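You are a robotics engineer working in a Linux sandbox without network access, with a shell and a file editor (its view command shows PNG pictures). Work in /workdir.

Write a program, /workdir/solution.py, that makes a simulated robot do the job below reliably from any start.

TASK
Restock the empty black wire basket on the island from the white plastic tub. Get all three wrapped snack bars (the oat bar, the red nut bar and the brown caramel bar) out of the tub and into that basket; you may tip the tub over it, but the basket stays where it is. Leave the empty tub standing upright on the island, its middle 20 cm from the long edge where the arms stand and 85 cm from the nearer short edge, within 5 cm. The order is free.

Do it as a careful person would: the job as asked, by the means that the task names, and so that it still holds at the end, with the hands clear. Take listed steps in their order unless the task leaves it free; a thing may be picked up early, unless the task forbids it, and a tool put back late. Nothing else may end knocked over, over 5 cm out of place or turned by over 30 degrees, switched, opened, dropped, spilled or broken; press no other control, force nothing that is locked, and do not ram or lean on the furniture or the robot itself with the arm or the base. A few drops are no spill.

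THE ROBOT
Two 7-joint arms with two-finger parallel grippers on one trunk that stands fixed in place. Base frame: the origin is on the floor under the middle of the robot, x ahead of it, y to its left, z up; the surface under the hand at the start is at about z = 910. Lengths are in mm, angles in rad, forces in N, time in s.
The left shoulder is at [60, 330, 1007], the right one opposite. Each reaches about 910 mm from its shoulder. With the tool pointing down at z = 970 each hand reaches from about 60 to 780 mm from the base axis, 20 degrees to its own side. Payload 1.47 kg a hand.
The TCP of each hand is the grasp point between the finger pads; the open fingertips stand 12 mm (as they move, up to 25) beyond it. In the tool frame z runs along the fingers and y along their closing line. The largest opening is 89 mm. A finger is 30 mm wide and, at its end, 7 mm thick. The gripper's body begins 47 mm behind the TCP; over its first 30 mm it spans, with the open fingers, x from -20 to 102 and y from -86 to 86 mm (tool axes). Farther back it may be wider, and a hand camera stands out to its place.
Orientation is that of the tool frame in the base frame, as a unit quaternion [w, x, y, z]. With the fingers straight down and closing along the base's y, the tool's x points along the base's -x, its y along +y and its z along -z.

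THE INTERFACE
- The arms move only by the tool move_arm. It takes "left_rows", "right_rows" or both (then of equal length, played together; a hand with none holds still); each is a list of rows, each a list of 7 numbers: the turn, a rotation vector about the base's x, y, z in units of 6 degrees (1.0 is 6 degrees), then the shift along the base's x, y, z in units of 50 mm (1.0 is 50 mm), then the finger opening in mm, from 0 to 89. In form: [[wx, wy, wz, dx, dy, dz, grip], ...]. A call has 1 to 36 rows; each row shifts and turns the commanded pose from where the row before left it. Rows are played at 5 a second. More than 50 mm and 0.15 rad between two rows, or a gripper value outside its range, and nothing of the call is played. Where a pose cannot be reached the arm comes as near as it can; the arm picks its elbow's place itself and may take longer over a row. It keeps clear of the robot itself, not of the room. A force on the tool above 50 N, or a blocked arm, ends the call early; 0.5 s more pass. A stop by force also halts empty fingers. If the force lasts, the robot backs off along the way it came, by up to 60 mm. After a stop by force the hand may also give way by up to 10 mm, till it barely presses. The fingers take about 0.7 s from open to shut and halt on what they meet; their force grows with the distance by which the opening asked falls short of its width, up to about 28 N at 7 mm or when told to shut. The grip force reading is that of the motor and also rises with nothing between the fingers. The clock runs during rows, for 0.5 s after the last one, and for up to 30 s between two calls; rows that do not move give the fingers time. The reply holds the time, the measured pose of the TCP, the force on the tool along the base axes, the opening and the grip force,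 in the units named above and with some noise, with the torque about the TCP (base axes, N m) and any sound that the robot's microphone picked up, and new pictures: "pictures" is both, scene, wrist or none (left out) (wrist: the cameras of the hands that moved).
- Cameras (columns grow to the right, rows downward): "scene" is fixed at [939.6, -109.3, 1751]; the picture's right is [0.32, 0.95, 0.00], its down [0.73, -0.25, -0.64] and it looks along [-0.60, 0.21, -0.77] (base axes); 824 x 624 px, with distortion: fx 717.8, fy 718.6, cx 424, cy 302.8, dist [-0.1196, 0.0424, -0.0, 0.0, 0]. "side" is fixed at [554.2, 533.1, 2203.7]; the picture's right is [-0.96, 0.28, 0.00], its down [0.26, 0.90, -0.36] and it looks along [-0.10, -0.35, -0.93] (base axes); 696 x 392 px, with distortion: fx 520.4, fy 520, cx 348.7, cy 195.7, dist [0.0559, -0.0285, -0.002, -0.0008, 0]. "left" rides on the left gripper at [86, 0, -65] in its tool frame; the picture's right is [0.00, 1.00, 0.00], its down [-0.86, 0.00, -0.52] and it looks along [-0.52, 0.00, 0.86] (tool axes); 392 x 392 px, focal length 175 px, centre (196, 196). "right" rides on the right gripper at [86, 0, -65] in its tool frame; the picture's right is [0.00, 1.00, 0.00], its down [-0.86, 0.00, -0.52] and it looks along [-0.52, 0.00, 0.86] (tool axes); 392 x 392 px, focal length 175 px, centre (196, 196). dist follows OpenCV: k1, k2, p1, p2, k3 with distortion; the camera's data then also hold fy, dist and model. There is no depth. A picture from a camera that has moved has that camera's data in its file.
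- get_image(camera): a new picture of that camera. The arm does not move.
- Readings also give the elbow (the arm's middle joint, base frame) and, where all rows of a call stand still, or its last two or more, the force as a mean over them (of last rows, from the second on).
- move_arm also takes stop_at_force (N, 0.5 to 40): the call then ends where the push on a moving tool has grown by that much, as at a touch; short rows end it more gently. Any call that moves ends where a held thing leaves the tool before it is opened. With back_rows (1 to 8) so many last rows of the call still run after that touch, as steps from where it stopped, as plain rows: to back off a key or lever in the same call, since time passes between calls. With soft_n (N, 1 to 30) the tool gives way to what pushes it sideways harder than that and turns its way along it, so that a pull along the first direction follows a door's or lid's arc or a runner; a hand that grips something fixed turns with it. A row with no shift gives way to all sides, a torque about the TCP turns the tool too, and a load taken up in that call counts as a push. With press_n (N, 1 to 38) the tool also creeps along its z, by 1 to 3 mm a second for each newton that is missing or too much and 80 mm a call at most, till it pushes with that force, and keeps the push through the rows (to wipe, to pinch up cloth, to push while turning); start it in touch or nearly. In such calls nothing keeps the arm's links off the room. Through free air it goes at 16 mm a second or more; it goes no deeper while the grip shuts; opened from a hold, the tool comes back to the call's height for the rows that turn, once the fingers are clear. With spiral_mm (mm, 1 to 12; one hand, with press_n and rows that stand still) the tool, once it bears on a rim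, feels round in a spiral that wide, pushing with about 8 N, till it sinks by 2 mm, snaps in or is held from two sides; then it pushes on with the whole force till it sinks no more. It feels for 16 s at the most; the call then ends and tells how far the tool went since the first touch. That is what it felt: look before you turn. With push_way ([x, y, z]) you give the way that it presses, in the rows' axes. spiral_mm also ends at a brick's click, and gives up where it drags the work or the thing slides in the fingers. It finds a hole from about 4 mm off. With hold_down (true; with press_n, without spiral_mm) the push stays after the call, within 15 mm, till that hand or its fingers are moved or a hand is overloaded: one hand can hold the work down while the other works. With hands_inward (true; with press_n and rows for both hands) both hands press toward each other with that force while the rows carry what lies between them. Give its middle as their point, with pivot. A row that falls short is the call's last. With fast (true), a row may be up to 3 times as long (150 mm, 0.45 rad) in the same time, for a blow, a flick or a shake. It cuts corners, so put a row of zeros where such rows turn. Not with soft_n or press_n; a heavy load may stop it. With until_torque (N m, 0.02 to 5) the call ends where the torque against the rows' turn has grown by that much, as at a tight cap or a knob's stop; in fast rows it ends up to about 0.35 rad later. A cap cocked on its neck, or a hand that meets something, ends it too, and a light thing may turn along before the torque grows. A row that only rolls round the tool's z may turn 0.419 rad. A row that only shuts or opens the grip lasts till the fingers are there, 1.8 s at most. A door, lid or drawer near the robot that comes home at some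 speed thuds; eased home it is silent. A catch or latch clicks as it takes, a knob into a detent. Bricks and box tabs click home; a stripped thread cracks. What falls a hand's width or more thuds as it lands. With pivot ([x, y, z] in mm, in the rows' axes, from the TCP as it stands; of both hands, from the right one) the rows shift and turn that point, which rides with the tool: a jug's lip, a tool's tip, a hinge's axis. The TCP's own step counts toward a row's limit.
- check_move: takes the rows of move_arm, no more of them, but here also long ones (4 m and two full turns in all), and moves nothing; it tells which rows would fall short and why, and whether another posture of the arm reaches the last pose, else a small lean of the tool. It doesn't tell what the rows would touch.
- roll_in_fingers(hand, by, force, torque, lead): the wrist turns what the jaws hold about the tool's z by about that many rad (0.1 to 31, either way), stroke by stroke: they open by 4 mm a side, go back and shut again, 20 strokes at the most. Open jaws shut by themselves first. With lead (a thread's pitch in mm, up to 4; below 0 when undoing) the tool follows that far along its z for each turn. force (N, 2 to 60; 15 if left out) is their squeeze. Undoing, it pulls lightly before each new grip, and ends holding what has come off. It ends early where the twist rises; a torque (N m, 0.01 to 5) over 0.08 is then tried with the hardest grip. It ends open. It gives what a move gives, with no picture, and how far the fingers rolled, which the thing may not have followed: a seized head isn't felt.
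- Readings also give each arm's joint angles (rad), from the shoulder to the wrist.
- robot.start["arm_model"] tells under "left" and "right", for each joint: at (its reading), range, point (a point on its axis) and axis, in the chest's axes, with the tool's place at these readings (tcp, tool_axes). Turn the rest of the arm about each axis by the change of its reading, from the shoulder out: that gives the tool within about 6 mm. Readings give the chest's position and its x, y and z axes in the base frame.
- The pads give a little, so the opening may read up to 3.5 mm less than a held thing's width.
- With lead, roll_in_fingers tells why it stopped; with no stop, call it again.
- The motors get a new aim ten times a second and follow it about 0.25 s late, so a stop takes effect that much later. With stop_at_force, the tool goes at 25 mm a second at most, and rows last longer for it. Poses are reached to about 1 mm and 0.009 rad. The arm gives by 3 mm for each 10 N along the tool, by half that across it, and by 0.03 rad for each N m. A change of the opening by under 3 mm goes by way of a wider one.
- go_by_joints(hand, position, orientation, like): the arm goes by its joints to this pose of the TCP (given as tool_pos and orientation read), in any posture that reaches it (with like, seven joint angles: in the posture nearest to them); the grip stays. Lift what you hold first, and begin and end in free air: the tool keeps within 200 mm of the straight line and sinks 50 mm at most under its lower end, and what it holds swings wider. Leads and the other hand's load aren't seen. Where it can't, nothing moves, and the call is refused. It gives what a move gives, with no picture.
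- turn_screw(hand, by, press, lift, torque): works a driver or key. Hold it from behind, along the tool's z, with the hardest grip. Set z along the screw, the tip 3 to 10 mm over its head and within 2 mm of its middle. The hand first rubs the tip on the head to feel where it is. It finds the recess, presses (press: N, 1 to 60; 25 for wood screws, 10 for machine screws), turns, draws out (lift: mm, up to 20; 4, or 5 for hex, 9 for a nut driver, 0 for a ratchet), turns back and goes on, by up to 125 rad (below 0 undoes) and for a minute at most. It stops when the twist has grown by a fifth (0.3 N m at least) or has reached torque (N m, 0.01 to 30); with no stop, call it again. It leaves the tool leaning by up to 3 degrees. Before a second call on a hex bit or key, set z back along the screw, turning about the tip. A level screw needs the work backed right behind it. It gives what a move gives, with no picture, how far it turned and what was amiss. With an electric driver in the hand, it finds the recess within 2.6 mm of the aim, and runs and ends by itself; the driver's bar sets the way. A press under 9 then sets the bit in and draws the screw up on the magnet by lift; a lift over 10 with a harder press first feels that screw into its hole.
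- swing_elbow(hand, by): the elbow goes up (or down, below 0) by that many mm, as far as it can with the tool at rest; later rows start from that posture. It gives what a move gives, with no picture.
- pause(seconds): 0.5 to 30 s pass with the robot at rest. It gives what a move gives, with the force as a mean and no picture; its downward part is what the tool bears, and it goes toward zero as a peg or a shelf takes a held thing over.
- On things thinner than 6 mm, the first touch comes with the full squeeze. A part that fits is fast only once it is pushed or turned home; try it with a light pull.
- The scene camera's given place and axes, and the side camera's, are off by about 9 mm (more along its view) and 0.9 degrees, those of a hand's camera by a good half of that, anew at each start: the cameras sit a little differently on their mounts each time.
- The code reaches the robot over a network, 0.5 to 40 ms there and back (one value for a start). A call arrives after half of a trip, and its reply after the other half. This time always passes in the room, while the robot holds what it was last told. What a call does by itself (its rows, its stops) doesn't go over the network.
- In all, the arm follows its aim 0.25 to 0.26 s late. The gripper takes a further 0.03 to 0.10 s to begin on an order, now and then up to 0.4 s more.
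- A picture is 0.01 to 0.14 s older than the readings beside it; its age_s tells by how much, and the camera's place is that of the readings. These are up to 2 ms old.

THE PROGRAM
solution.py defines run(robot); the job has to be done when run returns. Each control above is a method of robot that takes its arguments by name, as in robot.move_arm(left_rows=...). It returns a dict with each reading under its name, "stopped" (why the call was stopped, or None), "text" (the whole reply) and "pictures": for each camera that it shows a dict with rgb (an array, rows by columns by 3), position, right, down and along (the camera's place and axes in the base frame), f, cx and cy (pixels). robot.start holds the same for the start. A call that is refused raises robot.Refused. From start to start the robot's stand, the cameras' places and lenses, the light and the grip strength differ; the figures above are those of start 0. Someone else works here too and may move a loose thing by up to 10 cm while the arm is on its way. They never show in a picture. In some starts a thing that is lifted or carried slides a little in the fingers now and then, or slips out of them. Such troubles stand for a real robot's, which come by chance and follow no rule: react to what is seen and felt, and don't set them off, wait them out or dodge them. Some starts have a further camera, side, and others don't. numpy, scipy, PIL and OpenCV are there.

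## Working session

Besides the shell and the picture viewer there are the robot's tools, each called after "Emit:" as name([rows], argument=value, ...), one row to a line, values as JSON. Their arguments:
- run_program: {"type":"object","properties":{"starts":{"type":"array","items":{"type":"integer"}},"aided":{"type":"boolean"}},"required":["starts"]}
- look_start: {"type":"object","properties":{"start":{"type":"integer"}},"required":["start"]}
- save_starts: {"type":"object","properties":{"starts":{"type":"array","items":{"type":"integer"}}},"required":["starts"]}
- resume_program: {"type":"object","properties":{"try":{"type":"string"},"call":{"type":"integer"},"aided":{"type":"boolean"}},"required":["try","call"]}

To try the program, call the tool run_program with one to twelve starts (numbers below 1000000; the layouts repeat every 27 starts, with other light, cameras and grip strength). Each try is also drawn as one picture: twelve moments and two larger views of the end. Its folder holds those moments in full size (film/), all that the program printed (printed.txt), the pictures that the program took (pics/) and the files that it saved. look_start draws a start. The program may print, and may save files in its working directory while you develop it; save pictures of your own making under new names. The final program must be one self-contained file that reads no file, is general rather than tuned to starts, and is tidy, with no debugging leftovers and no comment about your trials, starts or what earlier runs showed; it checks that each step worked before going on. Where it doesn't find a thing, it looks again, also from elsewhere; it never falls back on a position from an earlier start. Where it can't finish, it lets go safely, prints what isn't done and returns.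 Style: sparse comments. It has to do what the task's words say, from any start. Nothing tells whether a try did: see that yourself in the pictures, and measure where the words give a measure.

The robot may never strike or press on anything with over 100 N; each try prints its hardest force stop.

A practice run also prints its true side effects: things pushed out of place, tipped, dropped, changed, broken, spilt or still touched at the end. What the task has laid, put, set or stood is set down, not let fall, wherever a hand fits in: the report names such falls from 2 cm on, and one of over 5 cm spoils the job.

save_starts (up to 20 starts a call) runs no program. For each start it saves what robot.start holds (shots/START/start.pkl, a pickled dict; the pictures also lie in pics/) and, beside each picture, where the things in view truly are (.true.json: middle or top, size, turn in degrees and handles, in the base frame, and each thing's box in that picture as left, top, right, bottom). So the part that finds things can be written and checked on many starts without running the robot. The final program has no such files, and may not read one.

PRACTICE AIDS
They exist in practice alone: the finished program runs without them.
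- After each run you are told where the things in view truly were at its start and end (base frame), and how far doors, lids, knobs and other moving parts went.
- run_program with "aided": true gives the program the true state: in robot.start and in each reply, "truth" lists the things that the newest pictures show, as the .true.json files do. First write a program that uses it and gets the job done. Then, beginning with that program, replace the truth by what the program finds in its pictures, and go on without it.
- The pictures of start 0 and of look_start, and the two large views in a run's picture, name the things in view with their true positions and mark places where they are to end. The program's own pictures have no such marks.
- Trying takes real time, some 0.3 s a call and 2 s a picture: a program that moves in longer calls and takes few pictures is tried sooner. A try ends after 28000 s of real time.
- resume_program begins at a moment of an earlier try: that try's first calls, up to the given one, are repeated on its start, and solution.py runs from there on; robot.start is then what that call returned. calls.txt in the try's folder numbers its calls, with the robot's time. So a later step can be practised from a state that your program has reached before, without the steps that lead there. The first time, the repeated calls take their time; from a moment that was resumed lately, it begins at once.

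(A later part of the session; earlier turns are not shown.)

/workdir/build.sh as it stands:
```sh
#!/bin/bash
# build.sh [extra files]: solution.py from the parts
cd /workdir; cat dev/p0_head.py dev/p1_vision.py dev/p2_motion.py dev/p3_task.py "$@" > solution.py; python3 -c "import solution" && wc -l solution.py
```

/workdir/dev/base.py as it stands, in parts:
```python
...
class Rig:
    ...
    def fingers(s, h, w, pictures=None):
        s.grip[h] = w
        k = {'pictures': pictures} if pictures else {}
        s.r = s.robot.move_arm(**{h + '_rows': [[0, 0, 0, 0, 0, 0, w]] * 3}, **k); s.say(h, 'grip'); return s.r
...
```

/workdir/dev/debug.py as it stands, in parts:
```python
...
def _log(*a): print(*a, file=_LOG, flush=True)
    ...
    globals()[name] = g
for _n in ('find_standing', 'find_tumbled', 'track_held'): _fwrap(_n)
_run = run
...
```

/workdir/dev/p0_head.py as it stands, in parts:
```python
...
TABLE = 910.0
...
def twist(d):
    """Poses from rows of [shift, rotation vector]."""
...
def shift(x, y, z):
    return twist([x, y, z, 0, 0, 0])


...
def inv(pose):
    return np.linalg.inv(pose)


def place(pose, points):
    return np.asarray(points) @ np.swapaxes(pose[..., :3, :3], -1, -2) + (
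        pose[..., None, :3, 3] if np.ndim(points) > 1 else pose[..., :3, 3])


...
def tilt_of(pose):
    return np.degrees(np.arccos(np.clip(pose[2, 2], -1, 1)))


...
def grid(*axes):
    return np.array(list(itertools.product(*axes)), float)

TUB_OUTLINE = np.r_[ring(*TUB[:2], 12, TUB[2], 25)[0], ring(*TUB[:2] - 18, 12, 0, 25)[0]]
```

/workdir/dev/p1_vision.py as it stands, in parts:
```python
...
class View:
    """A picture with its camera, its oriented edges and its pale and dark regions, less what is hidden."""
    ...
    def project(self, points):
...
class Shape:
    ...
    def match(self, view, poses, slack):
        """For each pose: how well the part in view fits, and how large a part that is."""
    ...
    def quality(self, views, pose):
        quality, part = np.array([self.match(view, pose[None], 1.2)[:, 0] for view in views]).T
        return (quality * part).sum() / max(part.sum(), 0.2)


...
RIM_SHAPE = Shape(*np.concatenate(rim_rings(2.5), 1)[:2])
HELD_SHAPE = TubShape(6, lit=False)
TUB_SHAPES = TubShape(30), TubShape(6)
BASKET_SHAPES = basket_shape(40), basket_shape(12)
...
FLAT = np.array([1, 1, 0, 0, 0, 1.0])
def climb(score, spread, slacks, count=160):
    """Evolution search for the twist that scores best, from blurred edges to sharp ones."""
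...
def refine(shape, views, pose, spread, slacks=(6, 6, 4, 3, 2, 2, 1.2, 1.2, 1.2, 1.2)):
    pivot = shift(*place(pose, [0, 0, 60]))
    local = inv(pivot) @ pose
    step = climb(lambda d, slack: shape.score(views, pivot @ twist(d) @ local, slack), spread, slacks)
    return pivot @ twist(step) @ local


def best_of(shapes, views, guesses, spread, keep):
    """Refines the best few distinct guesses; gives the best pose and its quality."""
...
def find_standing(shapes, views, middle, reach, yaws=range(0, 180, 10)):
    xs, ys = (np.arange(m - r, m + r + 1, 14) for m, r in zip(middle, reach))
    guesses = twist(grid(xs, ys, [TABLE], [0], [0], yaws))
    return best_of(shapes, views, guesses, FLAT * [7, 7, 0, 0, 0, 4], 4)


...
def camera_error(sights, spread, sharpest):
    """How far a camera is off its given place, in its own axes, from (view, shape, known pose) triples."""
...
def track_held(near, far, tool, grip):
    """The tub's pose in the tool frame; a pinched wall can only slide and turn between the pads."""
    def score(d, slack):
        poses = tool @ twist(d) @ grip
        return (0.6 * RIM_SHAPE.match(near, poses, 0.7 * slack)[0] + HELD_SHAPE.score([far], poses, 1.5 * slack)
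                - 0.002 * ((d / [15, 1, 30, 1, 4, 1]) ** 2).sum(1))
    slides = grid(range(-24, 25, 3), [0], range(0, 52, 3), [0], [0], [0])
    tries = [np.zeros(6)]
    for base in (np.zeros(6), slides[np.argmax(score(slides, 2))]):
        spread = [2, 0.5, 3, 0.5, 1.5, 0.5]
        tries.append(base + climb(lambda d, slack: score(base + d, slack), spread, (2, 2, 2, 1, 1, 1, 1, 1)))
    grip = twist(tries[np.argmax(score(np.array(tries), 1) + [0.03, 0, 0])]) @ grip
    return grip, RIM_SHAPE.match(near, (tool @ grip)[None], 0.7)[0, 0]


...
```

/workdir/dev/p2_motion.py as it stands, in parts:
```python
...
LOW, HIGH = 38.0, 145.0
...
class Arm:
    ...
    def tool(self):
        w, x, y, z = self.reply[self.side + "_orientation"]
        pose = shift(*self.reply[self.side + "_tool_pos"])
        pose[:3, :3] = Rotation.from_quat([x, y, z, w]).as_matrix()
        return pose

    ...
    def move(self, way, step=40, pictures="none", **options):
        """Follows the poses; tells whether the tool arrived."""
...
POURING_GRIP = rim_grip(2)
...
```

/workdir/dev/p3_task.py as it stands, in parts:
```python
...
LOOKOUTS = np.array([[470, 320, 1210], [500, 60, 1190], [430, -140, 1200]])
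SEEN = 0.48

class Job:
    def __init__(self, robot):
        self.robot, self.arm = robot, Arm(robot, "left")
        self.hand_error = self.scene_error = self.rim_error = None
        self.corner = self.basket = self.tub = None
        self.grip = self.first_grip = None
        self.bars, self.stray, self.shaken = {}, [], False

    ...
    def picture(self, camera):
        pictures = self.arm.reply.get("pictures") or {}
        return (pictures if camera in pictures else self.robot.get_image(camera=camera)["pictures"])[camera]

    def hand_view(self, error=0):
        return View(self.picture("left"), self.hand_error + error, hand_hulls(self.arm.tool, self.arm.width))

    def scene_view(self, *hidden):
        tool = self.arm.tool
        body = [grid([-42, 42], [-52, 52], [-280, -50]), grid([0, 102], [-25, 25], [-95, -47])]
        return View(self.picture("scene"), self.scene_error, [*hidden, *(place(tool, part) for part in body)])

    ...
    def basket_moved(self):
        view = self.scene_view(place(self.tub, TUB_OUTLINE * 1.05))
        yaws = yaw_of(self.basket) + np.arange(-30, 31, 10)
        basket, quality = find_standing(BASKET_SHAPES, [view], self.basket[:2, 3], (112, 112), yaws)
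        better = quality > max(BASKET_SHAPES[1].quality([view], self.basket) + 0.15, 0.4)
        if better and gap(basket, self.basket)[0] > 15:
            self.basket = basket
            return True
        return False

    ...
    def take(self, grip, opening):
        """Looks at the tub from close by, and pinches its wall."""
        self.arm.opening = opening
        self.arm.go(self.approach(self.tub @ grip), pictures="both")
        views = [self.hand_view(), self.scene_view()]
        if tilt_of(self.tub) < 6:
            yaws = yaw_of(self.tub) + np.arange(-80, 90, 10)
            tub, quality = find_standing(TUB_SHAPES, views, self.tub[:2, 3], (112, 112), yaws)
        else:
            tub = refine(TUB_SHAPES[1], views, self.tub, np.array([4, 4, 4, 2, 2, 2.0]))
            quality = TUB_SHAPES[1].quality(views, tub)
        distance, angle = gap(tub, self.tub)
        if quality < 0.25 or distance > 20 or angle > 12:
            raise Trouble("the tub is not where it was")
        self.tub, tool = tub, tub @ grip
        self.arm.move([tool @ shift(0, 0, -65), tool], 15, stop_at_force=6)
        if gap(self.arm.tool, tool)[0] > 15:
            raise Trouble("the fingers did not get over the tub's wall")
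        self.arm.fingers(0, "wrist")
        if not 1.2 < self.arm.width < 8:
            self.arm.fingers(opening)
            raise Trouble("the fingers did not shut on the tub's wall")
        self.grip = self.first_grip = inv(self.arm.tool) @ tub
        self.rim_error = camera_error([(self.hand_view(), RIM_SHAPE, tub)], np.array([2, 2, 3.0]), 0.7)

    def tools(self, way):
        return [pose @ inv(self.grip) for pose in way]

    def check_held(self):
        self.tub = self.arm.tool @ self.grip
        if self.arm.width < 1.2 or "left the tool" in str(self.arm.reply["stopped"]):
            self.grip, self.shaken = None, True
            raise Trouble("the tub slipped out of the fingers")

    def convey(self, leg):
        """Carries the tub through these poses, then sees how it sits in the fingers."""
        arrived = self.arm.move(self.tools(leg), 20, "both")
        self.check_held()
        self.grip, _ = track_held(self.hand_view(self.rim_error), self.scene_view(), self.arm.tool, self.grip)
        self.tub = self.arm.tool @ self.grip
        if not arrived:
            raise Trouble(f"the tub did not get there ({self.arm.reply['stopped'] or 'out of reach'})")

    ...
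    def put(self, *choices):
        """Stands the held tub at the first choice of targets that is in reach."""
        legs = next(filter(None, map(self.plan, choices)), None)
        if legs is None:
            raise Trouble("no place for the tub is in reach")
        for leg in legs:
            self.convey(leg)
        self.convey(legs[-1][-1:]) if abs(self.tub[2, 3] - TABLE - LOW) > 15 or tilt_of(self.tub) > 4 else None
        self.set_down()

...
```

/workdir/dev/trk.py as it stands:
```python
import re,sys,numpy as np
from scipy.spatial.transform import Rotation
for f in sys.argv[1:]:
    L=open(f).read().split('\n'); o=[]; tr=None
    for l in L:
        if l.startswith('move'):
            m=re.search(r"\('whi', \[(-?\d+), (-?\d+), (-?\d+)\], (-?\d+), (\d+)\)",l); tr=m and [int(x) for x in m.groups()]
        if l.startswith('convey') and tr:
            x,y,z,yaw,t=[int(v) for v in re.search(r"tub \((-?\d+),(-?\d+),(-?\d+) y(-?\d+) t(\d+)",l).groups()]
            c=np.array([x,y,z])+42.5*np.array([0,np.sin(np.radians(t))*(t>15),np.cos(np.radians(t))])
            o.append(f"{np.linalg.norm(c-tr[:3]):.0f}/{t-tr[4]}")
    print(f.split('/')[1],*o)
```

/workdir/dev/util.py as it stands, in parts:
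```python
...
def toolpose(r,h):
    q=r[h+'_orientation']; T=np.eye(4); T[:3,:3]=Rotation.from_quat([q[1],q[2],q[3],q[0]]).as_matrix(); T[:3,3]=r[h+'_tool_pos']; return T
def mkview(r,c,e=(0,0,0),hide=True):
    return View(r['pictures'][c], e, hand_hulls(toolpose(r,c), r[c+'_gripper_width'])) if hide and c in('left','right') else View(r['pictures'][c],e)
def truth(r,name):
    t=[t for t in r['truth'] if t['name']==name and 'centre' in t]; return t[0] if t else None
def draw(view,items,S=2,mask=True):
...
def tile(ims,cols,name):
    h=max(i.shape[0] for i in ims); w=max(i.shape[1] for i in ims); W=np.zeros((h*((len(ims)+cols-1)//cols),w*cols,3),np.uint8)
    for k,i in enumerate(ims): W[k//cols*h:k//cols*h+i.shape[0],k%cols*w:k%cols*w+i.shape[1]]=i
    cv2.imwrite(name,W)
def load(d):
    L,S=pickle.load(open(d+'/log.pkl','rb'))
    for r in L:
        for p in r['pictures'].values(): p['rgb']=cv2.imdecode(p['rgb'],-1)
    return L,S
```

Emit:
run_program(starts=[23,28,29,32], aided=true)

```text
start 23: the program ran to its end; ended at 80 s after 30 calls; force stops 0; side effects: none; picture: runs/009_start23/film.png
truly, at the start (base frame, mm): snack bar middle [586.0, -4.0, 924.0], turned 92.0 degrees; cookie basket top [600.0, 300.0, 915.0], turned 90.0 degrees; snack bar middle [618.0, 45.0, 924.0], turned 92.0 degrees; snack bar middle [551.0, 20.0, 924.0], turned 90.0 degrees; white tub middle [599.0, 20.0, 952.0], turned 90.0 degrees; island snack end top [560.0, -800.0, 910.0], turned 90.0 degrees; cookie basket middle [600.0, 300.0, 955.0], turned 90.0 degrees
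truly, at the end (base frame, mm): snack bar middle [580.0, 359.0, 925.0], turned -90.0 degrees; cookie basket top [600.0, 300.0, 915.0], turned 90.0 degrees; snack bar middle [623.0, 347.0, 925.0], turned -91.0 degrees; snack bar middle [541.0, 349.0, 925.0], turned -90.0 degrees; white tub middle [565.0, -220.0, 952.0], turned 15.0 degrees; island snack end top [560.0, -800.0, 910.0], turned 90.0 degrees; cookie basket middle [600.0, 300.0, 955.0], turned 90.0 degrees

start 28: the program ran to its end; ended at 75 s after 30 calls; force stops 0; side effects: none; picture: runs/009_start28/film.png
truly, at the start (base frame, mm): snack bar middle [586.0, -54.0, 924.0], turned 92.0 degrees; cookie basket top [600.0, 250.0, 915.0], turned 90.0 degrees; snack bar middle [618.0, -5.0, 924.0], turned 92.0 degrees; snack bar middle [551.0, -30.0, 924.0], turned 90.0 degrees; white tub middle [599.0, -30.0, 952.0], turned 90.0 degrees; cookie basket middle [600.0, 250.0, 955.0], turned 90.0 degrees
truly, at the end (base frame, mm): snack bar middle [584.0, 290.0, 925.0], turned -88.0 degrees; cookie basket top [600.0, 250.0, 915.0], turned 90.0 degrees; snack bar middle [618.0, 286.0, 925.0], turned -89.0 degrees; snack bar middle [540.0, 278.0, 925.0], turned -91.0 degrees; white tub middle [571.0, -260.0, 952.0], turned 14.0 degrees; island snack end top [560.0, -850.0, 910.0], turned 90.0 degrees; cookie basket middle [600.0, 250.0, 955.0], turned 90.0 degrees

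start 29: the program ran to its end; ended at 78 s after 30 calls; force stops 0; side effects: none; picture: runs/009_start29/film.png
truly, at the start (base frame, mm): snack bar middle [586.0, -4.0, 924.0], turned 92.0 degrees; cookie basket top [600.0, 300.0, 915.0], turned 90.0 degrees; snack bar middle [618.0, 45.0, 924.0], turned 92.0 degrees; snack bar middle [551.0, 20.0, 924.0], turned 90.0 degrees; white tub middle [599.0, 20.0, 952.0], turned 90.0 degrees; island snack end top [560.0, -800.0, 910.0], turned 90.0 degrees
truly, at the end (base frame, mm): snack bar middle [583.0, 341.0, 925.0], turned -93.0 degrees; cookie basket top [600.0, 300.0, 915.0], turned 90.0 degrees; snack bar middle [624.0, 342.0, 925.0], turned -91.0 degrees; snack bar middle [543.0, 337.0, 925.0], turned -89.0 degrees; white tub middle [560.0, -212.0, 952.0], turned 16.0 degrees; island snack end top [560.0, -800.0, 910.0], turned 90.0 degrees; cookie basket middle [600.0, 300.0, 955.0], turned 90.0 degrees

start 32: the program ran to its end; ended at 115 s after 47 calls; force stops 0; side effects: none; picture: runs/009_start32/film.png
truly, at the start (base frame, mm): snack bar middle [586.0, -5.0, 924.0], turned 92.0 degrees; cookie basket top [600.0, 300.0, 915.0], turned 90.0 degrees; snack bar middle [618.0, 45.0, 924.0], turned 92.0 degrees; snack bar middle [551.0, 20.0, 924.0], turned 90.0 degrees; white tub middle [599.0, 20.0, 952.0], turned 90.0 degrees
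truly, at the end (base frame, mm): snack bar middle [581.0, 339.0, 925.0], turned -89.0 degrees; cookie basket top [600.0, 300.0, 915.0], turned 90.0 degrees; snack bar middle [623.0, 341.0, 925.0], turned -89.0 degrees; snack bar middle [544.0, 333.0, 925.0], turned -92.0 degrees; white tub middle [565.0, -216.0, 952.0], turned 16.0 degrees; island snack end top [560.0, -800.0, 910.0], turned 90.0 degrees; cookie basket middle [600.0, 300.0, 955.0], turned 90.0 degrees
the tub slid in the fingers
```

```bash
cd /workdir; ls -la runs/009*/log.pkl; python3 dev/trk.py runs/009_*/log.txt; cat > dev/t9.py <<'EOF'
exec(open('/workdir/dev/util.py').read())
def show(d,idx):
    L,S=load(d); ims=[]
    C=[s for s in S if s[0]=='convey']
    for k in idx:
        _,i,st=C[k]; r=L[i]; tool=toolpose(r,'left')
        v=mkview(r,'left',st['hand_error']+st['rim_error']); f=mkview(r,'scene',st['scene_error'])
        ims.append(draw(v,[(RIM_SHAPE,tool@st['grip'])],S=1))
        im=draw(f,[(HELD_SHAPE,tool@st['grip'])],S=2); u,w,_=f.project(place(tool@st['grip'],[0,0,42])); u=int(np.clip(2*u,260,im.shape[1]-260)); w=int(np.clip(2*w,260,im.shape[0]-260))
        ims.append(cv2.resize(im[w-260:w+260,u-260:u+260],(392,392),interpolation=cv2.INTER_AREA))
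        print(k,st['scene_error'].round(),st['rim_error'].round(1),st['hand_error'].round(1))
    return ims
tile(show('runs/009_start23',[2,7,8,11])+show('runs/009_start32',[0,1,2,3]),4,'/tmp/a.png')
EOF
python3 dev/t9.py; grep "^convey\|^!!" runs/009_start32/log.txt | head -8
```

```text
-rw-r--r-- 1 agent agent 13993249 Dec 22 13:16 runs/009_start23/log.pkl
-rw-r--r-- 1 agent agent 13623075 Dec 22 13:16 runs/009_start28/log.pkl
-rw-r--r-- 1 agent agent 14570286 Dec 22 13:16 runs/009_start29/log.pkl
-rw-r--r-- 1 agent agent 19562424 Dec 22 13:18 runs/009_start32/log.pkl
009_start23 3/0 2/-1 8/3 4/2 5/1 9/1 7/2 11/2 14/-1 16/0 14/1 13/-2 15/-2
009_start28 1/0 1/-1 3/-1 2/1 2/0 1/-2 7/-2 6/-2 3/-2 3/-1 1/0 2/-1 6/0
009_start29 5/2 4/-2 6/0 4/0 3/1 3/0 3/1 2/0 7/3 7/-2 5/-1 8/2 5/-3
009_start32 11/-4 10/1 11/0 11/-1 7/0 8/1 9/-1 7/0 3/0 3/-1 4/0 6/0 6/0 5/1 7/1 7/-2 2/-1 6/0
2 [-0.  9. 14.] [-4.9  1.8 -0.5] [ 0.7  3.4 -6.7]
7 [-0.  9. 14.] [-4.9  1.8 -0.5] [ 0.7  3.4 -6.7]
8 [-0.  9. 14.] [-4.9  1.8 -0.5] [ 0.7  3.4 -6.7]
11 [-0.  9. 14.] [-4.9  1.8 -0.5] [ 0.7  3.4 -6.7]
0 [  0. -25. -17.] [-1.8  0.8 -0.3] [-3.4  1.4  3.9]
1 [  0. -25. -17.] [-1.8  0.8 -0.3] [-3.4  1.4  3.9]
2 [  0. -25. -17.] [-1.8  0.8 -0.3] [-3.4  1.4  3.9]
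3 [  0. -25. -17.] [-1.8  0.8 -0.3] [-3.4  1.4  3.9]
convey tub (608,11,931 y86 t3) slid [ 1.  1. 19.] 4deg cpu0.4
convey tub (591,114,1033 y91 t4) slid [-10.   3.  36.] 4deg cpu0.4
convey tub (592,114,1063 y91 t3) slid [-10.   3.  35.] 4deg cpu0.3
convey tub (570,89,1055 y91 t1) slid [-9.  3. 35.] 5deg cpu0.3
convey tub (488,-3,944 y90 t1) slid [-11.   3.  39.] 5deg cpu0.3
convey tub (489,-7,953 y89 t2) slid [ 0. -1. -5.] 2deg cpu0.4
convey tub (549,105,1058 y89 t1) slid [ 0. -1. -6.] 2deg cpu0.4
convey tub (598,203,1055 y90 t1) slid [ 0. -1. -5.] 2deg cpu0.4
```

View /tmp/a.png

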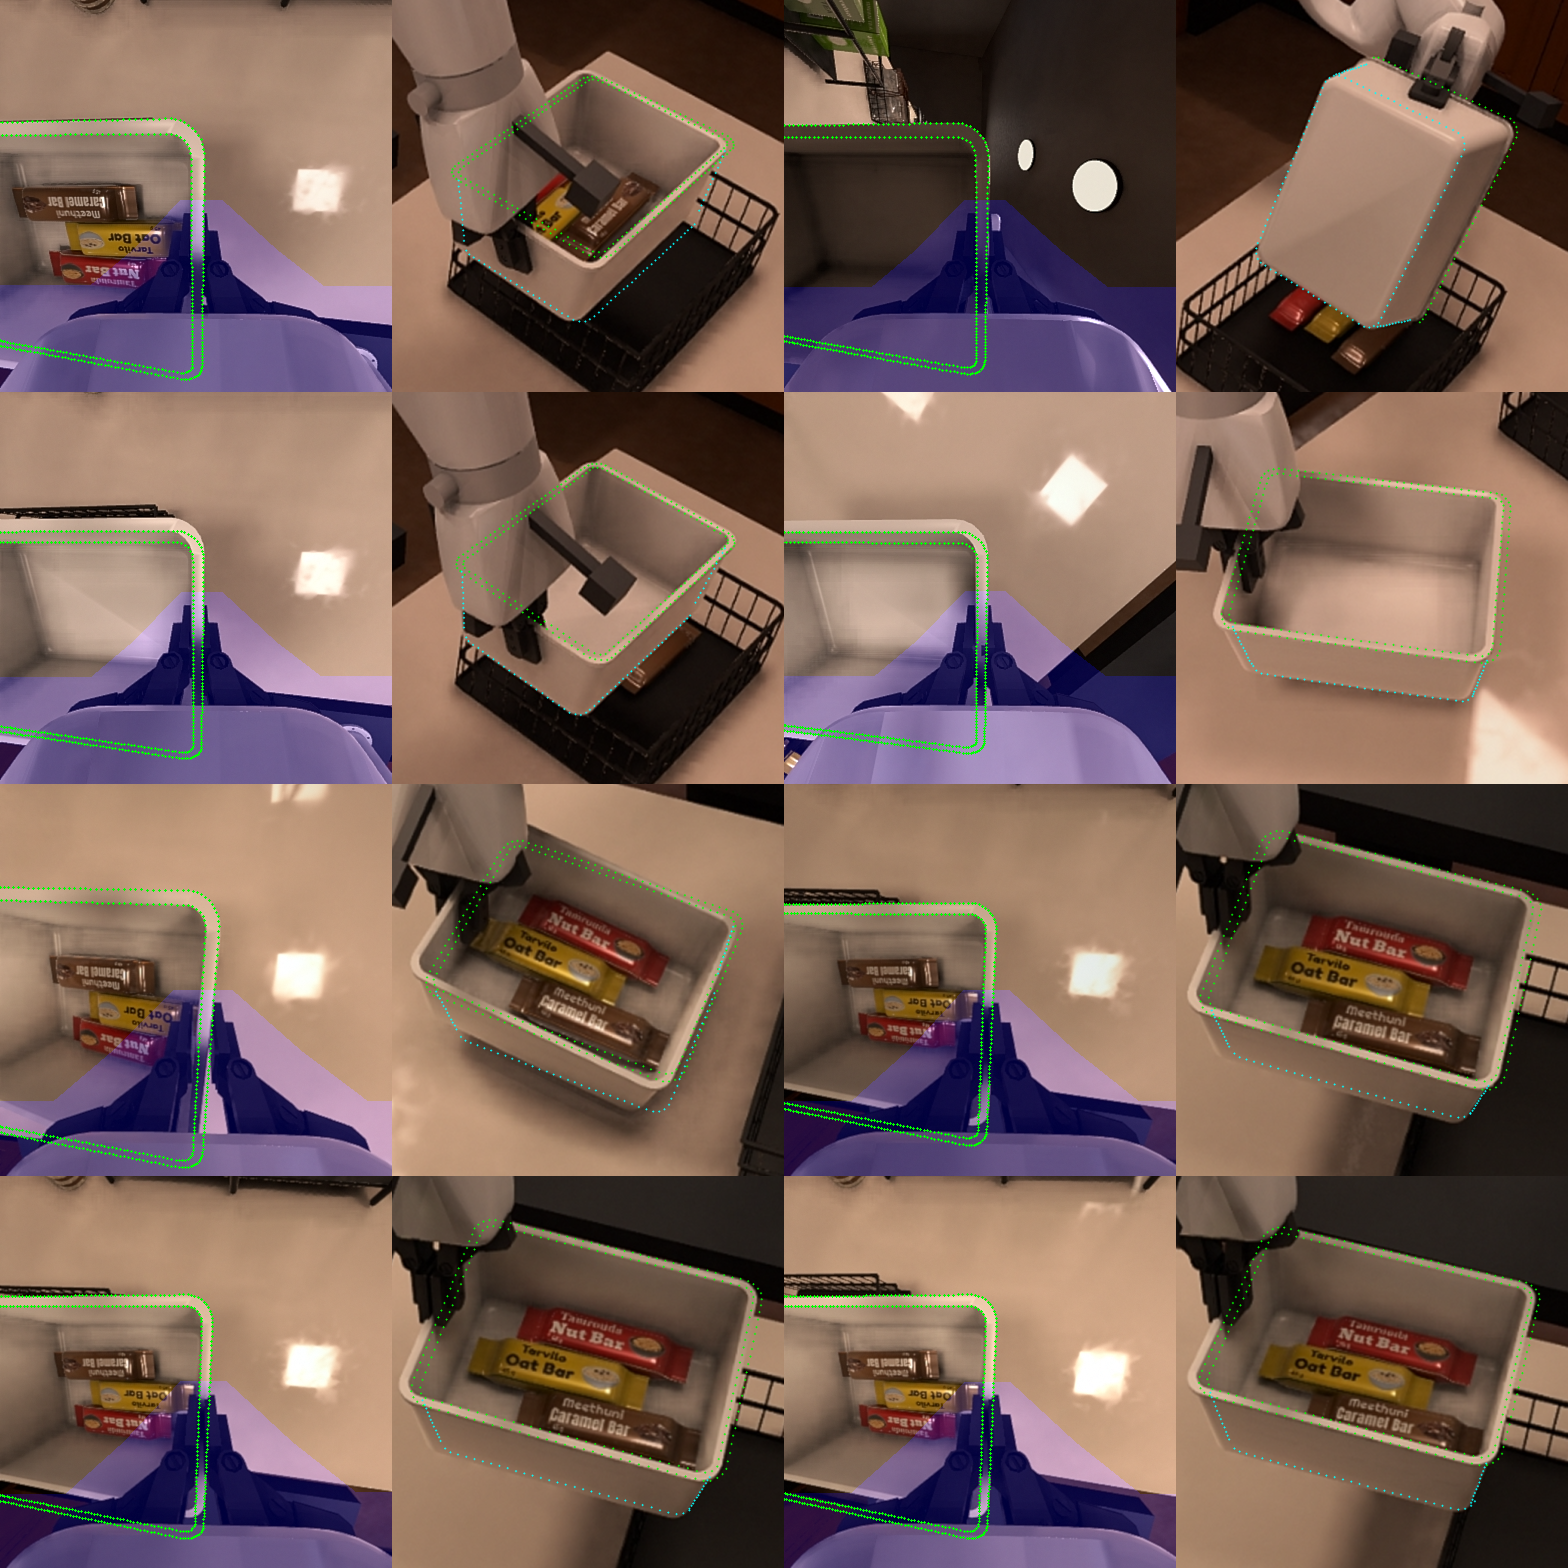

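```bash
cd /workdir; cat > dev/t10.py <<'EOF'
exec(open('/workdir/dev/util.py').read())
def track(near, far, tool, grip, first, W):
    def score(d, slack):
        poses = tool @ twist(d) @ grip
        return (W * RIM_SHAPE.match(near, poses, 0.7 * slack)[0] + HELD_SHAPE.score([far], poses, 2 * slack)
                - 0.002 * ((d / [15, 1, 30, 1, 3, 1]) ** 2).sum(1))
    slides = grid(range(-36, 25, 3), [0], range(-12, 52, 3), [0], [0], [0])
    tries = [np.zeros(6)]
    for base in (np.zeros(6), slides[np.argmax(score(slides, 2))]):
        spread = [2, 0.5, 3, 0.5, 1.5, 0.5]
        tries.append(base + climb(lambda d, slack: score(base + d, slack), spread, (2, 2, 2, 1, 1, 1, 1, 1)))
    return twist(tries[np.argmax(score(np.array(tries), 1) + [0.04, 0, 0])]) @ grip
def sview(r,e):
    tool=toolpose(r,'left'); body = [grid([-42, 42], [-52, 52], [-280, -50]), grid([0, 102], [-25, 25], [-95, -47])]
    return View(r['pictures']['scene'],e,[place(tool,b) for b in body])
for d in sorted(glob.glob('runs/009*')):
    L,S=load(d); res={W:[] for W in (.6,1.2,2)}
    for name,i,st in S:
        if name=='take':
            r=L[i]; h=L[i-2]; tool=toolpose(r,'left')
            tub=refine(TUB_SHAPES[1],[mkview(h,'left',st['hand_error'])],st['tub'],FLAT*[3,3,0,0,0,1.5])
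            tr=truth(r,'white tub')
            want=tub@POURING_GRIP; G0=shift(*place(inv(tool),want[:3,3])*[1,0,1])@inv(POURING_GRIP)
            e=st['hand_error']+camera_error([(mkview(r,'left',st['hand_error']),RIM_SHAPE,tool@G0)],np.array([2,2,3.]),.7)
            ht=truth(h,'white tub')['centre']; moved=shift(*(np.array(tr['centre'])-ht)) if tr else np.eye(4)
            es=st['scene_error']+camera_error([(sview(h,st['scene_error']),HELD_SHAPE,inv(moved)@tool@G0)],np.array([8,8,5.]),1.5)
            print(d,'grasp err',(place(tool@G0,[0,0,42.5])-tr['centre']).round(1) if tr else '',(e-st['hand_error']).round(1),(es-st['scene_error']).round(1))
            G={W:G0 for W in res}
        if name=='convey':
            r=L[i]; tool=toolpose(r,'left'); near,far=mkview(r,'left',e),sview(r,es); tr=truth(r,'white tub')
            for W in res:
                G[W]=track(near,far,tool,G[W],G0,W)
                if tr: res[W].append(f"{np.linalg.norm(place(tool@G[W],[0,0,42.5])-tr['centre']):.0f}/{tilt_of(tool@G[W])-tr['tilt']:.0f}")
    for W in res: print('   ',W,*res[W])
EOF
python3 dev/t10.py
```

```text
runs/009_start23 grasp err [-0.5  0.6  0.7] [-1.4  1.6 -0.7] [ 2.3 -0.8 -2. ]
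    0.6 1/-0 2/-0 3/-0 2/1 3/0 3/-1 4/-0 8/0 2/-1 2/-1 3/2 2/-1 4/-2
    1.2 1/-0 2/-0 2/0 2/2 2/1 3/-0 4/0 4/0 2/-1 2/-1 3/2 2/-0 4/-2
    2 1/-1 2/1 2/0 2/2 2/1 3/1 5/1 4/1 2/-1 2/-0 3/2 2/-1 3/-2
runs/009_start28 grasp err [0.5 0.4 0.6] [-0.4 -0.3 -0.6] [-0.5 -0.1 -2.9]
    0.6 0/-0 1/-1 3/-1 2/1 2/-0 2/-2 5/-2 5/-2 3/-1 3/-0 0/-0 2/0 8/2
    1.2 0/-0 1/-2 3/-1 2/1 2/0 4/-0 5/-1 5/-2 4/-2 4/-0 1/-0 1/-0 6/2
    2 1/-0 1/-1 3/-1 2/1 2/0 5/-0 4/-0 7/-1 3/-1 4/-1 1/-0 1/1 6/2
runs/009_start29 grasp err [-1.2  0.6  0.5] [-2.   1.9 -0.5] [ 0.8 -3.5 11.1]
    0.6 2/1 2/-0 2/-1 1/-1 5/-2 1/-1 1/0 9/1 1/1 2/-2 2/-0 2/0 4/1
    1.2 2/0 2/-0 2/-1 1/-1 5/-2 1/-1 3/-0 8/-1 2/1 2/-1 2/0 1/1 4/1
    2 2/0 2/-0 2/-1 1/-1 3/-1 1/-1 3/0 6/0 1/0 2/-1 2/-0 2/1 4/1
runs/009_start32 grasp err [0.  0.6 0.3] [-1.7  0.4  0. ] [ 6.4  9.8 20.5]
runs/009_start32 grasp err [-0.3  0.5  0.6] [-1.7  0.5 -0.5] [ 5.5  6.7 18.9]
    0.6 10/-4 3/-1 3/-1 3/-0 3/-0 2/1 4/0 3/0 1/-0 1/-0 3/-0 2/-1 3/-0 2/0 3/-0 5/-1 7/-2 6/0
    1.2 13/-5 6/-0 3/-2 2/0 3/0 3/0 4/-0 3/0 1/-0 1/-0 3/-0 2/-1 2/0 3/0 3/-0 5/-2 7/-2 6/0
    2 12/-6 8/-1 9/-1 9/3 8/4 2/-0 4/0 3/0 1/-0 1/0 3/-0 2/-0 1/0 3/0 4/-1 5/-2 7/-2 6/1
```

```bash
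cd /workdir; cat > dev/t11.py <<'EOF'
exec(open('/workdir/dev/util.py').read())
def qs(shape,views,pose):
    o=[]
    for sl in (1.2,3):
        q,p=np.array([shape.match(v,pose[None],sl)[:,0] for v in views]).T
        o.append((q*p).sum()/max(p.sum(),.2))
    return np.round(o,2)
for d in sorted(glob.glob('runs/009*')):
    L,S=load(d)
    for name,i,st in S:
        if name=='survey':
            views=[mkview(r,'left',st['hand_error']) for r in L[i-2:i+1]]
            if i>6: views.append(mkview([r for r in L[i-2:i+1] if 'scene' in r['pictures']][0],'scene',st['scene_error']))
            out=[]
            for shapes,pose in ((TUB_SHAPES,st['tub']),(BASKET_SHAPES,st['basket'])):
                g=twist(grid(np.arange(350,850,14),np.arange(-550,600,14),[TABLE],[0],[0],range(0,180,10)))
                g=g[np.linalg.norm(g[:,:2,3]-pose[:2,3],axis=1)>110]
                p,q=best_of(shapes,views,g,FLAT*[7,7,0,0,0,4],4)
                out+=['|',qs(shapes[1],views,pose),'false',qs(shapes[1],views,p),(p-pose)[:2,3].round()]
            print(d[-2:],*out)
EOF
python3 dev/t11.py
```

```text
23 | [0.67 0.77] false [0.23 0.26] [-173.   -2.] | [0.65 0.77] false [0. 0.] [  1. 119.]
23 | [0.7  0.93] false [0.28 0.3 ] [193.  44.] | [0.57 0.71] false [0. 0.] [ 298. -950.]
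28 | [0.62 0.88] false [0.27 0.27] [148.   5.] | [0.62 0.74] false [0. 0.] [ 302. -844.]
28 | [0.64 0.89] false [0.23 0.33] [-45. 707.] | [0.52 0.68] false [0. 0.] [ 297. -851.]
29 | [0.64 0.73] false [0.32 0.32] [ -5. 476.] | [0.6  0.73] false [0.03 0.03] [-298. -923.]
29 | [0.56 0.74] false [0.24 0.27] [228. 492.] | [0.58 0.74] false [0. 0.] [ 276. -934.]
32 | [0.62 0.72] false [0.3 0.3] [147.   8.] | [0.61 0.72] false [0. 0.] [ 272. -932.]
32 | [0.59 0.85] false [0.22 0.27] [148.   1.] | [0.58 0.73] false [0. 0.] [ 304. -892.]
32 | [0.53 0.7 ] false [0.27 0.32] [ 48. 712.] | [0.56 0.71] false [0. 0.] [ 278. -925.]
```

```bash
cd /workdir; python3 - <<'EOF'
s=open('dev/p1_vision.py').read()
s=s.replace("self.match(view, pose[None], 1.2)[:, 0]","self.match(view, pose[None], 3)[:, 0]")
s=s.replace("(0.6 * RIM_SHAPE.match(near, poses, 0.7 * slack)[0] + HELD_SHAPE.score([far], poses, 1.5 * slack)","(RIM_SHAPE.match(near, poses, 0.7 * slack)[0] + HELD_SHAPE.score([far], poses, 2 * slack)")
s=s.replace("[15, 1, 30, 1, 4, 1]","[15, 1, 30, 1, 3, 1]").replace("grid(range(-24, 25, 3), [0], range(0, 52, 3), [0], [0], [0])","grid(range(-39, 28, 3), [0], range(-12, 52, 3), [0], [0], [0])")
s=s.replace('''    grip = twist(tries[np.argmax(score(np.array(tries), 1) + [0.03, 0, 0])]) @ grip
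    return grip, RIM_SHAPE.match(near, (tool @ grip)[None], 0.7)[0, 0]
''','''    return twist(tries[np.argmax(score(np.array(tries), 1) + [0.04, 0, 0])]) @ grip
''')
open('dev/p1_vision.py','w').write(s)
t=open('dev/p3_task.py').read()
t=t.replace("SEEN = 0.48","SEEN = 0.5")
t=t.replace("self.hand_error = self.scene_error = self.rim_error = None","self.hand_error = self.scene_error = self.held_errors = None")
t=t.replace('''    def scene_view(self, *hidden):''','''    def scene_view(self, error=0, hidden=()):''').replace('''View(self.picture("scene"), self.scene_error, [*hidden''','''View(self.picture("scene"), self.scene_error + error, [*hidden''')
t=t.replace("self.scene_view(place(self.tub, TUB_OUTLINE * 1.05))","self.scene_view(hidden=[place(self.tub, TUB_OUTLINE * 1.05)])")
t=t.replace('''            tub, quality = find_standing(TUB_SHAPES, views, self.tub[:2, 3], (112, 112), yaws)
''','''            tub, quality = find_standing(TUB_SHAPES, views, self.tub[:2, 3], (112, 112), yaws)
            tub = refine(TUB_SHAPES[1], views[:1], tub, FLAT * [3, 3, 0, 0, 0, 1.5])
''')
t=t.replace("quality < 0.25 or distance","quality < 0.3 or distance")
t=t.replace('''self.arm.fingers(0, "wrist")''','''self.arm.fingers(0, "both")''')
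t=t.replace('''        self.grip = self.first_grip = inv(self.arm.tool) @ tub
        self.rim_error = camera_error([(self.hand_view(), RIM_SHAPE, tub)], np.array([2, 2, 3.0]), 0.7)
''','''        self.grip = self.first_grip = shift(*place(inv(self.arm.tool), tool[:3, 3]) * [1, 0, 1]) @ inv(grip)
        self.tub = self.arm.tool @ self.grip
        self.held_errors = (camera_error([(self.hand_view(), RIM_SHAPE, self.tub)], np.array([2, 2, 3.0]), 0.7),
                            camera_error([(self.scene_view(), HELD_SHAPE, self.tub)], np.array([8, 8, 5.0]), 1.5))
''')
t=t.replace('''        self.grip, _ = track_held(self.hand_view(self.rim_error), self.scene_view(), self.arm.tool, self.grip)
''','''        near, far = self.hand_view(self.held_errors[0]), self.scene_view(self.held_errors[1])
        self.grip = track_held(near, far, self.arm.tool, self.grip)
''')
t=t.replace('''        self.convey(legs[-1][-1:]) if abs(self.tub[2, 3] - TABLE - LOW) > 15 or tilt_of(self.tub) > 4 else None
''','''        if np.linalg.norm(self.tub[:2, 3] - legs[-1][-1][:2, 3]) > 10 or tilt_of(self.tub) > 6:
            self.convey(legs[-1][-1:])
''')
open('dev/p3_task.py','w').write(t)
d=open('dev/debug.py').read()
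d=d.replace("('find_standing', 'find_tumbled', 'track_held')","('find_standing', 'find_tumbled')")
open('dev/debug.py','w').write(d)
EOF
cat > dev/inject.py <<'EOF'

import os as _os, re as _re
def _setup(robot):
    _log('cwd', _os.getcwd(), _os.listdir('.'), [k for k in robot.start if k not in ('pictures', 'arm_model')])
    m = _re.search(r'start(\d+)', _os.getcwd()); at = _PLAN.get(int(m.group(1))) if m else None
    count = [0]; f = Job.convey
    def convey(self, leg):
        count[0] += 1
        if at and count[0] == int(at):
            n = max(1, int(round(len(leg) * ((at % 1) or 1))))
            self.arm.move(self.tools(leg[:n]), 20)
            self.arm.fingers(14); self.arm.fingers(14); self.arm.fingers(0, 'both'); _log('INJECTED', at)
            self.check_held()
        return f(self, leg)
    Job.convey = convey
EOF
echo '_PLAN = {40: 2.5, 41: 2, 42: 3, 43: 4, 44: 5, 45: 7}' > /tmp/plan.py; ./build.sh dev/debug.py dev/inject.py /tmp/plan.py
```

```text
933 solution.py
```

Emit:
run_program(starts=[41], aided=true)

```text
start 41: the program ran to its end; ended at 112 s after 45 calls; force stops 0; side effects: none; picture: runs/010_start41/film.png
truly, at the start (base frame, mm): snack bar middle [586.0, -4.0, 924.0], turned 92.0 degrees; cookie basket top [600.0, 300.0, 915.0], turned 90.0 degrees; snack bar middle [618.0, 45.0, 924.0], turned 92.0 degrees; snack bar middle [551.0, 20.0, 924.0], turned 90.0 degrees; white tub middle [599.0, 20.0, 952.0], turned 90.0 degrees; cookie basket middle [600.0, 300.0, 955.0], turned 90.0 degrees
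truly, at the end (base frame, mm): snack bar middle [583.0, 349.0, 925.0], turned -87.0 degrees; cookie basket top [600.0, 300.0, 915.0], turned 90.0 degrees; snack bar middle [622.0, 346.0, 925.0], turned -89.0 degrees; snack bar middle [546.0, 345.0, 925.0], turned -89.0 degrees; white tub middle [570.0, -203.0, 952.0], turned 90.0 degrees; island snack end top [560.0, -800.0, 910.0], turned 90.0 degrees; cookie basket middle [600.0, 300.0, 955.0], turned 90.0 degrees
the tub slipped out of the fingers
```

```bash
cd /workdir; head -1 runs/010_start41/log.txt; grep -c INJECTED runs/010_start41/log.txt
```

```text
cwd /workdir/runs/010_start41 ['log.txt', '.link', 'solution.py', 'printed.txt', 'pics'] ['stopped', 'text', 'time', 'left_tool_pos', 'left_orientation', 'left_ft_force', 'left_wrist_torque', 'left_gripper_width', 'left_grasp_force', 'left_joint angles', 'left_elbow', 'right_tool_pos', 'right_orientation', 'right_ft_force', 'right_wrist_torque', 'right_gripper_width', 'right_grasp_force', 'right_joint angles', 'right_elbow', 'chest position', 'chest axes', 'truth']
1
```

Emit:
run_program(starts=[40,42,43,44,45], aided=true)

```text
start 40: the program ran to its end; ended at 107 s after 44 calls; force stops 0; side effects: none; picture: runs/011_start40/film.png
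truly, at the start (base frame, mm): snack bar middle [586.0, -55.0, 924.0], turned 92.0 degrees; cookie basket top [600.0, 250.0, 915.0], turned 90.0 degrees; snack bar middle [618.0, -5.0, 924.0], turned 92.0 degrees; snack bar middle [551.0, -30.0, 924.0], turned 90.0 degrees; white tub middle [599.0, -30.0, 952.0], turned 90.0 degrees; island snack end top [560.0, -850.0, 910.0], turned 90.0 degrees; cookie basket middle [600.0, 250.0, 955.0], turned 90.0 degrees
truly, at the end (base frame, mm): snack bar middle [583.0, 294.0, 925.0], turned -91.0 degrees; cookie basket top [600.0, 251.0, 915.0], turned 90.0 degrees; snack bar middle [619.0, 287.0, 925.0], turned -92.0 degrees; snack bar middle [542.0, 290.0, 925.0], turned -86.0 degrees; white tub middle [565.0, -261.0, 952.0], turned 15.0 degrees; island snack end top [560.0, -850.0, 910.0], turned 90.0 degrees; cookie basket middle [600.0, 251.0, 955.0], turned 90.0 degrees
the tub slipped out of the fingers

start 42: the program ran to its end; ended at 128 s after 53 calls; force stops 0; side effects: none; picture: runs/011_start42/film.png
truly, at the start (base frame, mm): snack bar middle [536.0, -5.0, 924.0], turned 92.0 degrees; cookie basket top [550.0, 300.0, 915.0], turned 90.0 degrees; snack bar middle [568.0, 45.0, 924.0], turned 92.0 degrees; snack bar middle [501.0, 20.0, 924.0], turned 90.0 degrees; white tub middle [549.0, 20.0, 952.0], turned 90.0 degrees; island snack end top [510.0, -800.0, 910.0], turned 90.0 degrees; cookie basket middle [550.0, 300.0, 955.0], turned 90.0 degrees
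truly, at the end (base frame, mm): snack bar middle [535.0, 341.0, 925.0], turned -87.0 degrees; cookie basket top [550.0, 300.0, 915.0], turned 90.0 degrees; snack bar middle [571.0, 337.0, 925.0], turned -88.0 degrees; snack bar middle [496.0, 339.0, 925.0], turned -82.0 degrees; white tub middle [521.0, -217.0, 952.0], turned 15.0 degrees; island snack end top [510.0, -800.0, 910.0], turned 90.0 degrees; cookie basket middle [550.0, 300.0, 955.0], turned 90.0 degrees; wrapped cup sleeve middle [880.0, 290.0, 1187.0], turned 90.0 degrees
the tub slid in the fingers

start 43: the program ran to its end; ended at 167 s after 63 calls; force stops 0; side effects: none; picture: runs/011_start43/film.png
truly, at the start (base frame, mm): snack bar middle [586.0, -55.0, 924.0], turned 92.0 degrees; cookie basket top [600.0, 250.0, 915.0], turned 90.0 degrees; snack bar middle [618.0, -5.0, 924.0], turned 92.0 degrees; snack bar middle [551.0, -30.0, 924.0], turned 90.0 degrees; white tub middle [599.0, -30.0, 952.0], turned 90.0 degrees
truly, at the end (base frame, mm): snack bar middle [584.0, 294.0, 925.0], turned -91.0 degrees; cookie basket top [600.0, 249.0, 915.0], turned 90.0 degrees; snack bar middle [620.0, 288.0, 925.0], turned -92.0 degrees; snack bar middle [549.0, 289.0, 925.0], turned -91.0 degrees; white tub middle [568.0, -260.0, 952.0], turned 16.0 degrees; island snack end top [560.0, -850.0, 910.0], turned 90.0 degrees; cookie basket middle [600.0, 249.0, 955.0], turned 90.0 degrees
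the tub slipped out of the fingers

start 44: the program ran to its end; ended at 168 s after 64 calls; force stops 0; side effects: none; picture: runs/011_start44/film.png
truly, at the start (base frame, mm): snack bar middle [586.0, -5.0, 924.0], turned 92.0 degrees; cookie basket top [600.0, 300.0, 915.0], turned 90.0 degrees; snack bar middle [618.0, 45.0, 924.0], turned 92.0 degrees; snack bar middle [551.0, 20.0, 924.0], turned 90.0 degrees; white tub middle [599.0, 20.0, 952.0], turned 90.0 degrees; cookie basket middle [600.0, 300.0, 955.0], turned 90.0 degrees
truly, at the end (base frame, mm): snack bar middle [587.0, 351.0, 925.0], turned -90.0 degrees; cookie basket top [600.0, 298.0, 915.0], turned 90.0 degrees; snack bar middle [625.0, 349.0, 925.0], turned -87.0 degrees; snack bar middle [550.0, 355.0, 925.0], turned -89.0 degrees; white tub middle [572.0, -211.0, 952.0], turned 15.0 degrees; island snack end top [560.0, -800.0, 910.0], turned 90.0 degrees; cookie basket middle [600.0, 298.0, 955.0], turned 90.0 degrees
the tub slipped out of the fingers

start 45: the program ran to its end; ended at 84 s after 34 calls; force stops 0; side effects: none; picture: runs/011_start45/film.png
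truly, at the start (base frame, mm): snack bar middle [586.0, -55.0, 924.0], turned 92.0 degrees; cookie basket top [600.0, 250.0, 915.0], turned 90.0 degrees; snack bar middle [618.0, -5.0, 924.0], turned 92.0 degrees; snack bar middle [551.0, -30.0, 924.0], turned 90.0 degrees; white tub middle [599.0, -30.0, 952.0], turned 90.0 degrees; island snack end top [560.0, -850.0, 910.0], turned 90.0 degrees; cookie basket middle [600.0, 250.0, 955.0], turned 90.0 degrees
truly, at the end (base frame, mm): snack bar middle [580.0, 307.0, 925.0], turned -93.0 degrees; cookie basket top [600.0, 250.0, 915.0], turned 90.0 degrees; snack bar middle [619.0, 307.0, 925.0], turned -93.0 degrees; snack bar middle [543.0, 304.0, 925.0], turned -89.0 degrees; white tub middle [566.0, -261.0, 952.0], turned 15.0 degrees; island snack end top [560.0, -850.0, 910.0], turned 90.0 degrees; cookie basket middle [600.0, 250.0, 955.0], turned 90.0 degrees
```

```bash
cd /workdir; cat > dev/brief.sh <<'EOF'
#!/bin/bash
# brief.sh DIR : events after the first trouble
python3 - "$@" <<'PY'
import sys,re
for d in sys.argv[1:]:
    print('==',d); L=open(d+'/log.txt').read().split('\n'); on=False; last=''
    for l in L:
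        if l.startswith('move'):
            m=re.findall(r"\('(whi|coo)', (\[[^]]*\]), (-?\d+), (\d+)\)",l)
            if m: last=' '.join(f"{a}{b.replace(' ','')}y{c}t{e}" for a,b,c,e in m)
            if 'ok=False' in l and on and 'stop=stopped' not in l: print('   ',l[:110])
        if l.startswith('!!') or l.startswith('INJ'): on=True; print(l[:120],'TRUE',last)
        elif on and l.startswith('survey'): print(re.sub(r'corner \S+ \S+ \S+ |goal \[[^]]*\]| errs.*','',l)[:220],'TRUE',last)
        elif on and re.match(r'choose_grip|   find_tumb|take|Traceback|\w*Error',l): print(l[:110])
PY
EOF
chmod +x dev/brief.sh; dev/brief.sh runs/010_start41 runs/011_*
```

```text
== runs/010_start41
INJECTED 2 TRUE whi[600,123,1094]y90t2 coo[600,300,955]y90t0
!! convey Trouble('the tub slipped out of the fingers') TRUE whi[587,-50,953]y42t0
   find_tumbled (585,-45,909 y42 t1) q=0.98
survey basket (598,304,910 y90 t0) tub (586,-45,910 y42 t0)  bars ['red(545,348,910 y90 t0)', 'bro(620,348,910 y90 t0)', 'oat(582,351,910 y90 t0)'] TRUE whi[587,-50,952]y42t0 coo[600,300,955]y90t0
choose_grip (96,0,58 y-88 t159) 50 cpu0.3
take None tub (588,-48,910 y42 t0) cpu1.5
survey basket (598,299,910 y90 t0) tub (568,-198,910 y90 t0)  bars ['red(545,345,910 y90 t0)', 'bro(622,348,910 y90 t0)', 'oat(582,353,910 y96 t0)'] TRUE whi[570,-203,952]y90t0 coo[600,300,955]y90t0
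== runs/011_start40
INJECTED 2.5 TRUE whi[604,6,952]y92t0 coo[600,251,955]y90t0
    move #13 t=33.6 left (586,-75,1147 y-2 t159) want (571,-79,1210 y-2 t159) ok=False w=0.0 F=[0.0, -0.6, 0.1] q=
   find_tumbled (602,5,909 y92 t0) q=0.80
survey basket (598,251,910 y90 t0) tub (602,6,910 y92 t0)  bars ['red(552,20,910 y90 t0)', 'bro(619,28,910 y96 t0)', 'oat(589,-2,910 y90 t0)'] TRUE whi[604,6,952]y92t0 coo[600,251,955]y90t0
choose_grip (-96,0,58 y-92 t159) 50 cpu0.0
take None tub (604,5,910 y92 t0) cpu1.5
survey basket (598,249,910 y89 t0) tub (560,-254,910 y14 t0)  bars ['red(539,288,910 y96 t0)', 'bro(619,283,910 y90 t0)', 'oat(582,288,910 y90 t0)'] TRUE whi[565,-261,952]y15t0 coo[600,251,955]y90t0
== runs/011_start42
INJECTED 3 TRUE whi[553,204,1054]y90t3 coo[550,300,955]y90t0
survey basket (550,297,910 y90 t0) tub (440,-5,910 y90 t0)  bars ['red(390,23,910 y90 t0)', 'bro(460,20,910 y90 t0)', 'oat(427,23,910 y90 t0)'] TRUE whi[439,-3,952]y90t0 coo[550,300,955]y90t0
choose_grip (-96,0,58 y-92 t159) 50 cpu0.0
take None tub (439,-4,910 y90 t0) cpu1.6
survey basket (550,296,910 y90 t0) tub (520,-216,910 y14 t0)  bars ['red(496,330,910 y96 t0)', 'bro(571,328,910 y96 t0)', 'oat(536,330,910 y96 t0)'] TRUE whi[521,-217,952]y15t0 coo[550,300,955]y90t0
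== runs/011_start43
INJECTED 4 TRUE whi[599,157,1079]y90t31 coo[600,250,955]y90t0
   find_tumbled (572,161,968 y90 t37) q=0.78
survey basket (599,246,910 y90 t0) tub (572,161,968 y90 t37)  bars ['red(524,163,910 y90 t0)', 'bro(606,157,910 y96 t0)', 'oat(566,163,910 y96 t0)'] TRUE whi[573,189,1005]y90t37
choose_grip (-96,0,58 y-92 t159) 50 cpu0.4
take None tub (571,160,970 y89 t37) cpu1.2
   find_tumbled (563,-268,910 y-166 t3) q=0.96
survey basket (599,247,910 y90 t0) tub (563,-263,910 y14 t0)  bars ['red(580,-218,910 y18 t0)', 'bro(597,-283,910 y12 t0)', 'oat(587,-250,910 y18 t0)'] TRUE whi[567,-265,952]y15t0 coo[600,249,955]y90t0
choose_grip (-96,0,58 y-92 t159) 50 cpu0.0
take None tub (563,-265,910 y15 t0) cpu1.7
survey basket (599,246,910 y90 t0) tub (565,-258,910 y16 t0)  bars ['red(547,283,910 y90 t0)', 'bro(619,280,910 y90 t0)', 'oat(584,287,910 y90 t0)'] TRUE whi[568,-260,952]y16t0 coo[600,249,955]y90t0
== runs/011_start44
INJECTED 5 TRUE whi[605,231,1007]y90t41 coo[600,300,955]y90t0
   find_tumbled (602,209,968 y90 t38) q=0.78
survey basket (598,299,910 y90 t0) tub (602,209,968 y90 t38)  bars ['red(561,224,910 y96 t0)', 'bro(638,226,910 y102 t0)', 'oat(601,224,910 y96 t0)'] TRUE whi[606,237,1005]y90t38
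choose_grip (-96,0,58 y-92 t159) 50 cpu0.4
take None tub (604,207,972 y91 t38) cpu1.3
   find_tumbled (571,-218,909 y-166 t3) q=0.89
survey basket (598,298,910 y90 t0) tub (571,-212,910 y14 t0)  bars ['red(584,-161,910 y12 t0)', 'bro(599,-229,910 y12 t0)', 'oat(594,-196,910 y12 t0)'] TRUE whi[571,-215,952]y14t0 coo[600,298,955]y90t0
choose_grip (-96,0,58 y-92 t159) 50 cpu0.0
take None tub (570,-214,910 y15 t0) cpu1.5
survey basket (598,298,910 y90 t0) tub (568,-209,910 y15 t0)  bars ['red(545,344,910 y90 t0)', 'bro(623,341,910 y96 t0)', 'oat(585,344,910 y90 t0)'] TRUE whi[572,-211,952]y15t0 coo[600,298,955]y90t0
== runs/011_start45
INJECTED 7 TRUE whi[597,252,1037]y-91t113 coo[600,250,955]y90t0
    move #27 t=77.8 left (457,-268,1102 y-76 t162) want (458,-267,1125 y-76 t162) ok=False w=44.8 F=[0.8, -0.4, 0.
survey basket (598,249,910 y90 t0) tub (562,-260,910 y15 t0)  bars ['red(539,297,910 y90 t0)', 'bro(619,299,910 y90 t0)', 'oat(581,299,910 y90 t0)'] TRUE whi[566,-261,952]y15t0 coo[600,250,955]y90t0
```

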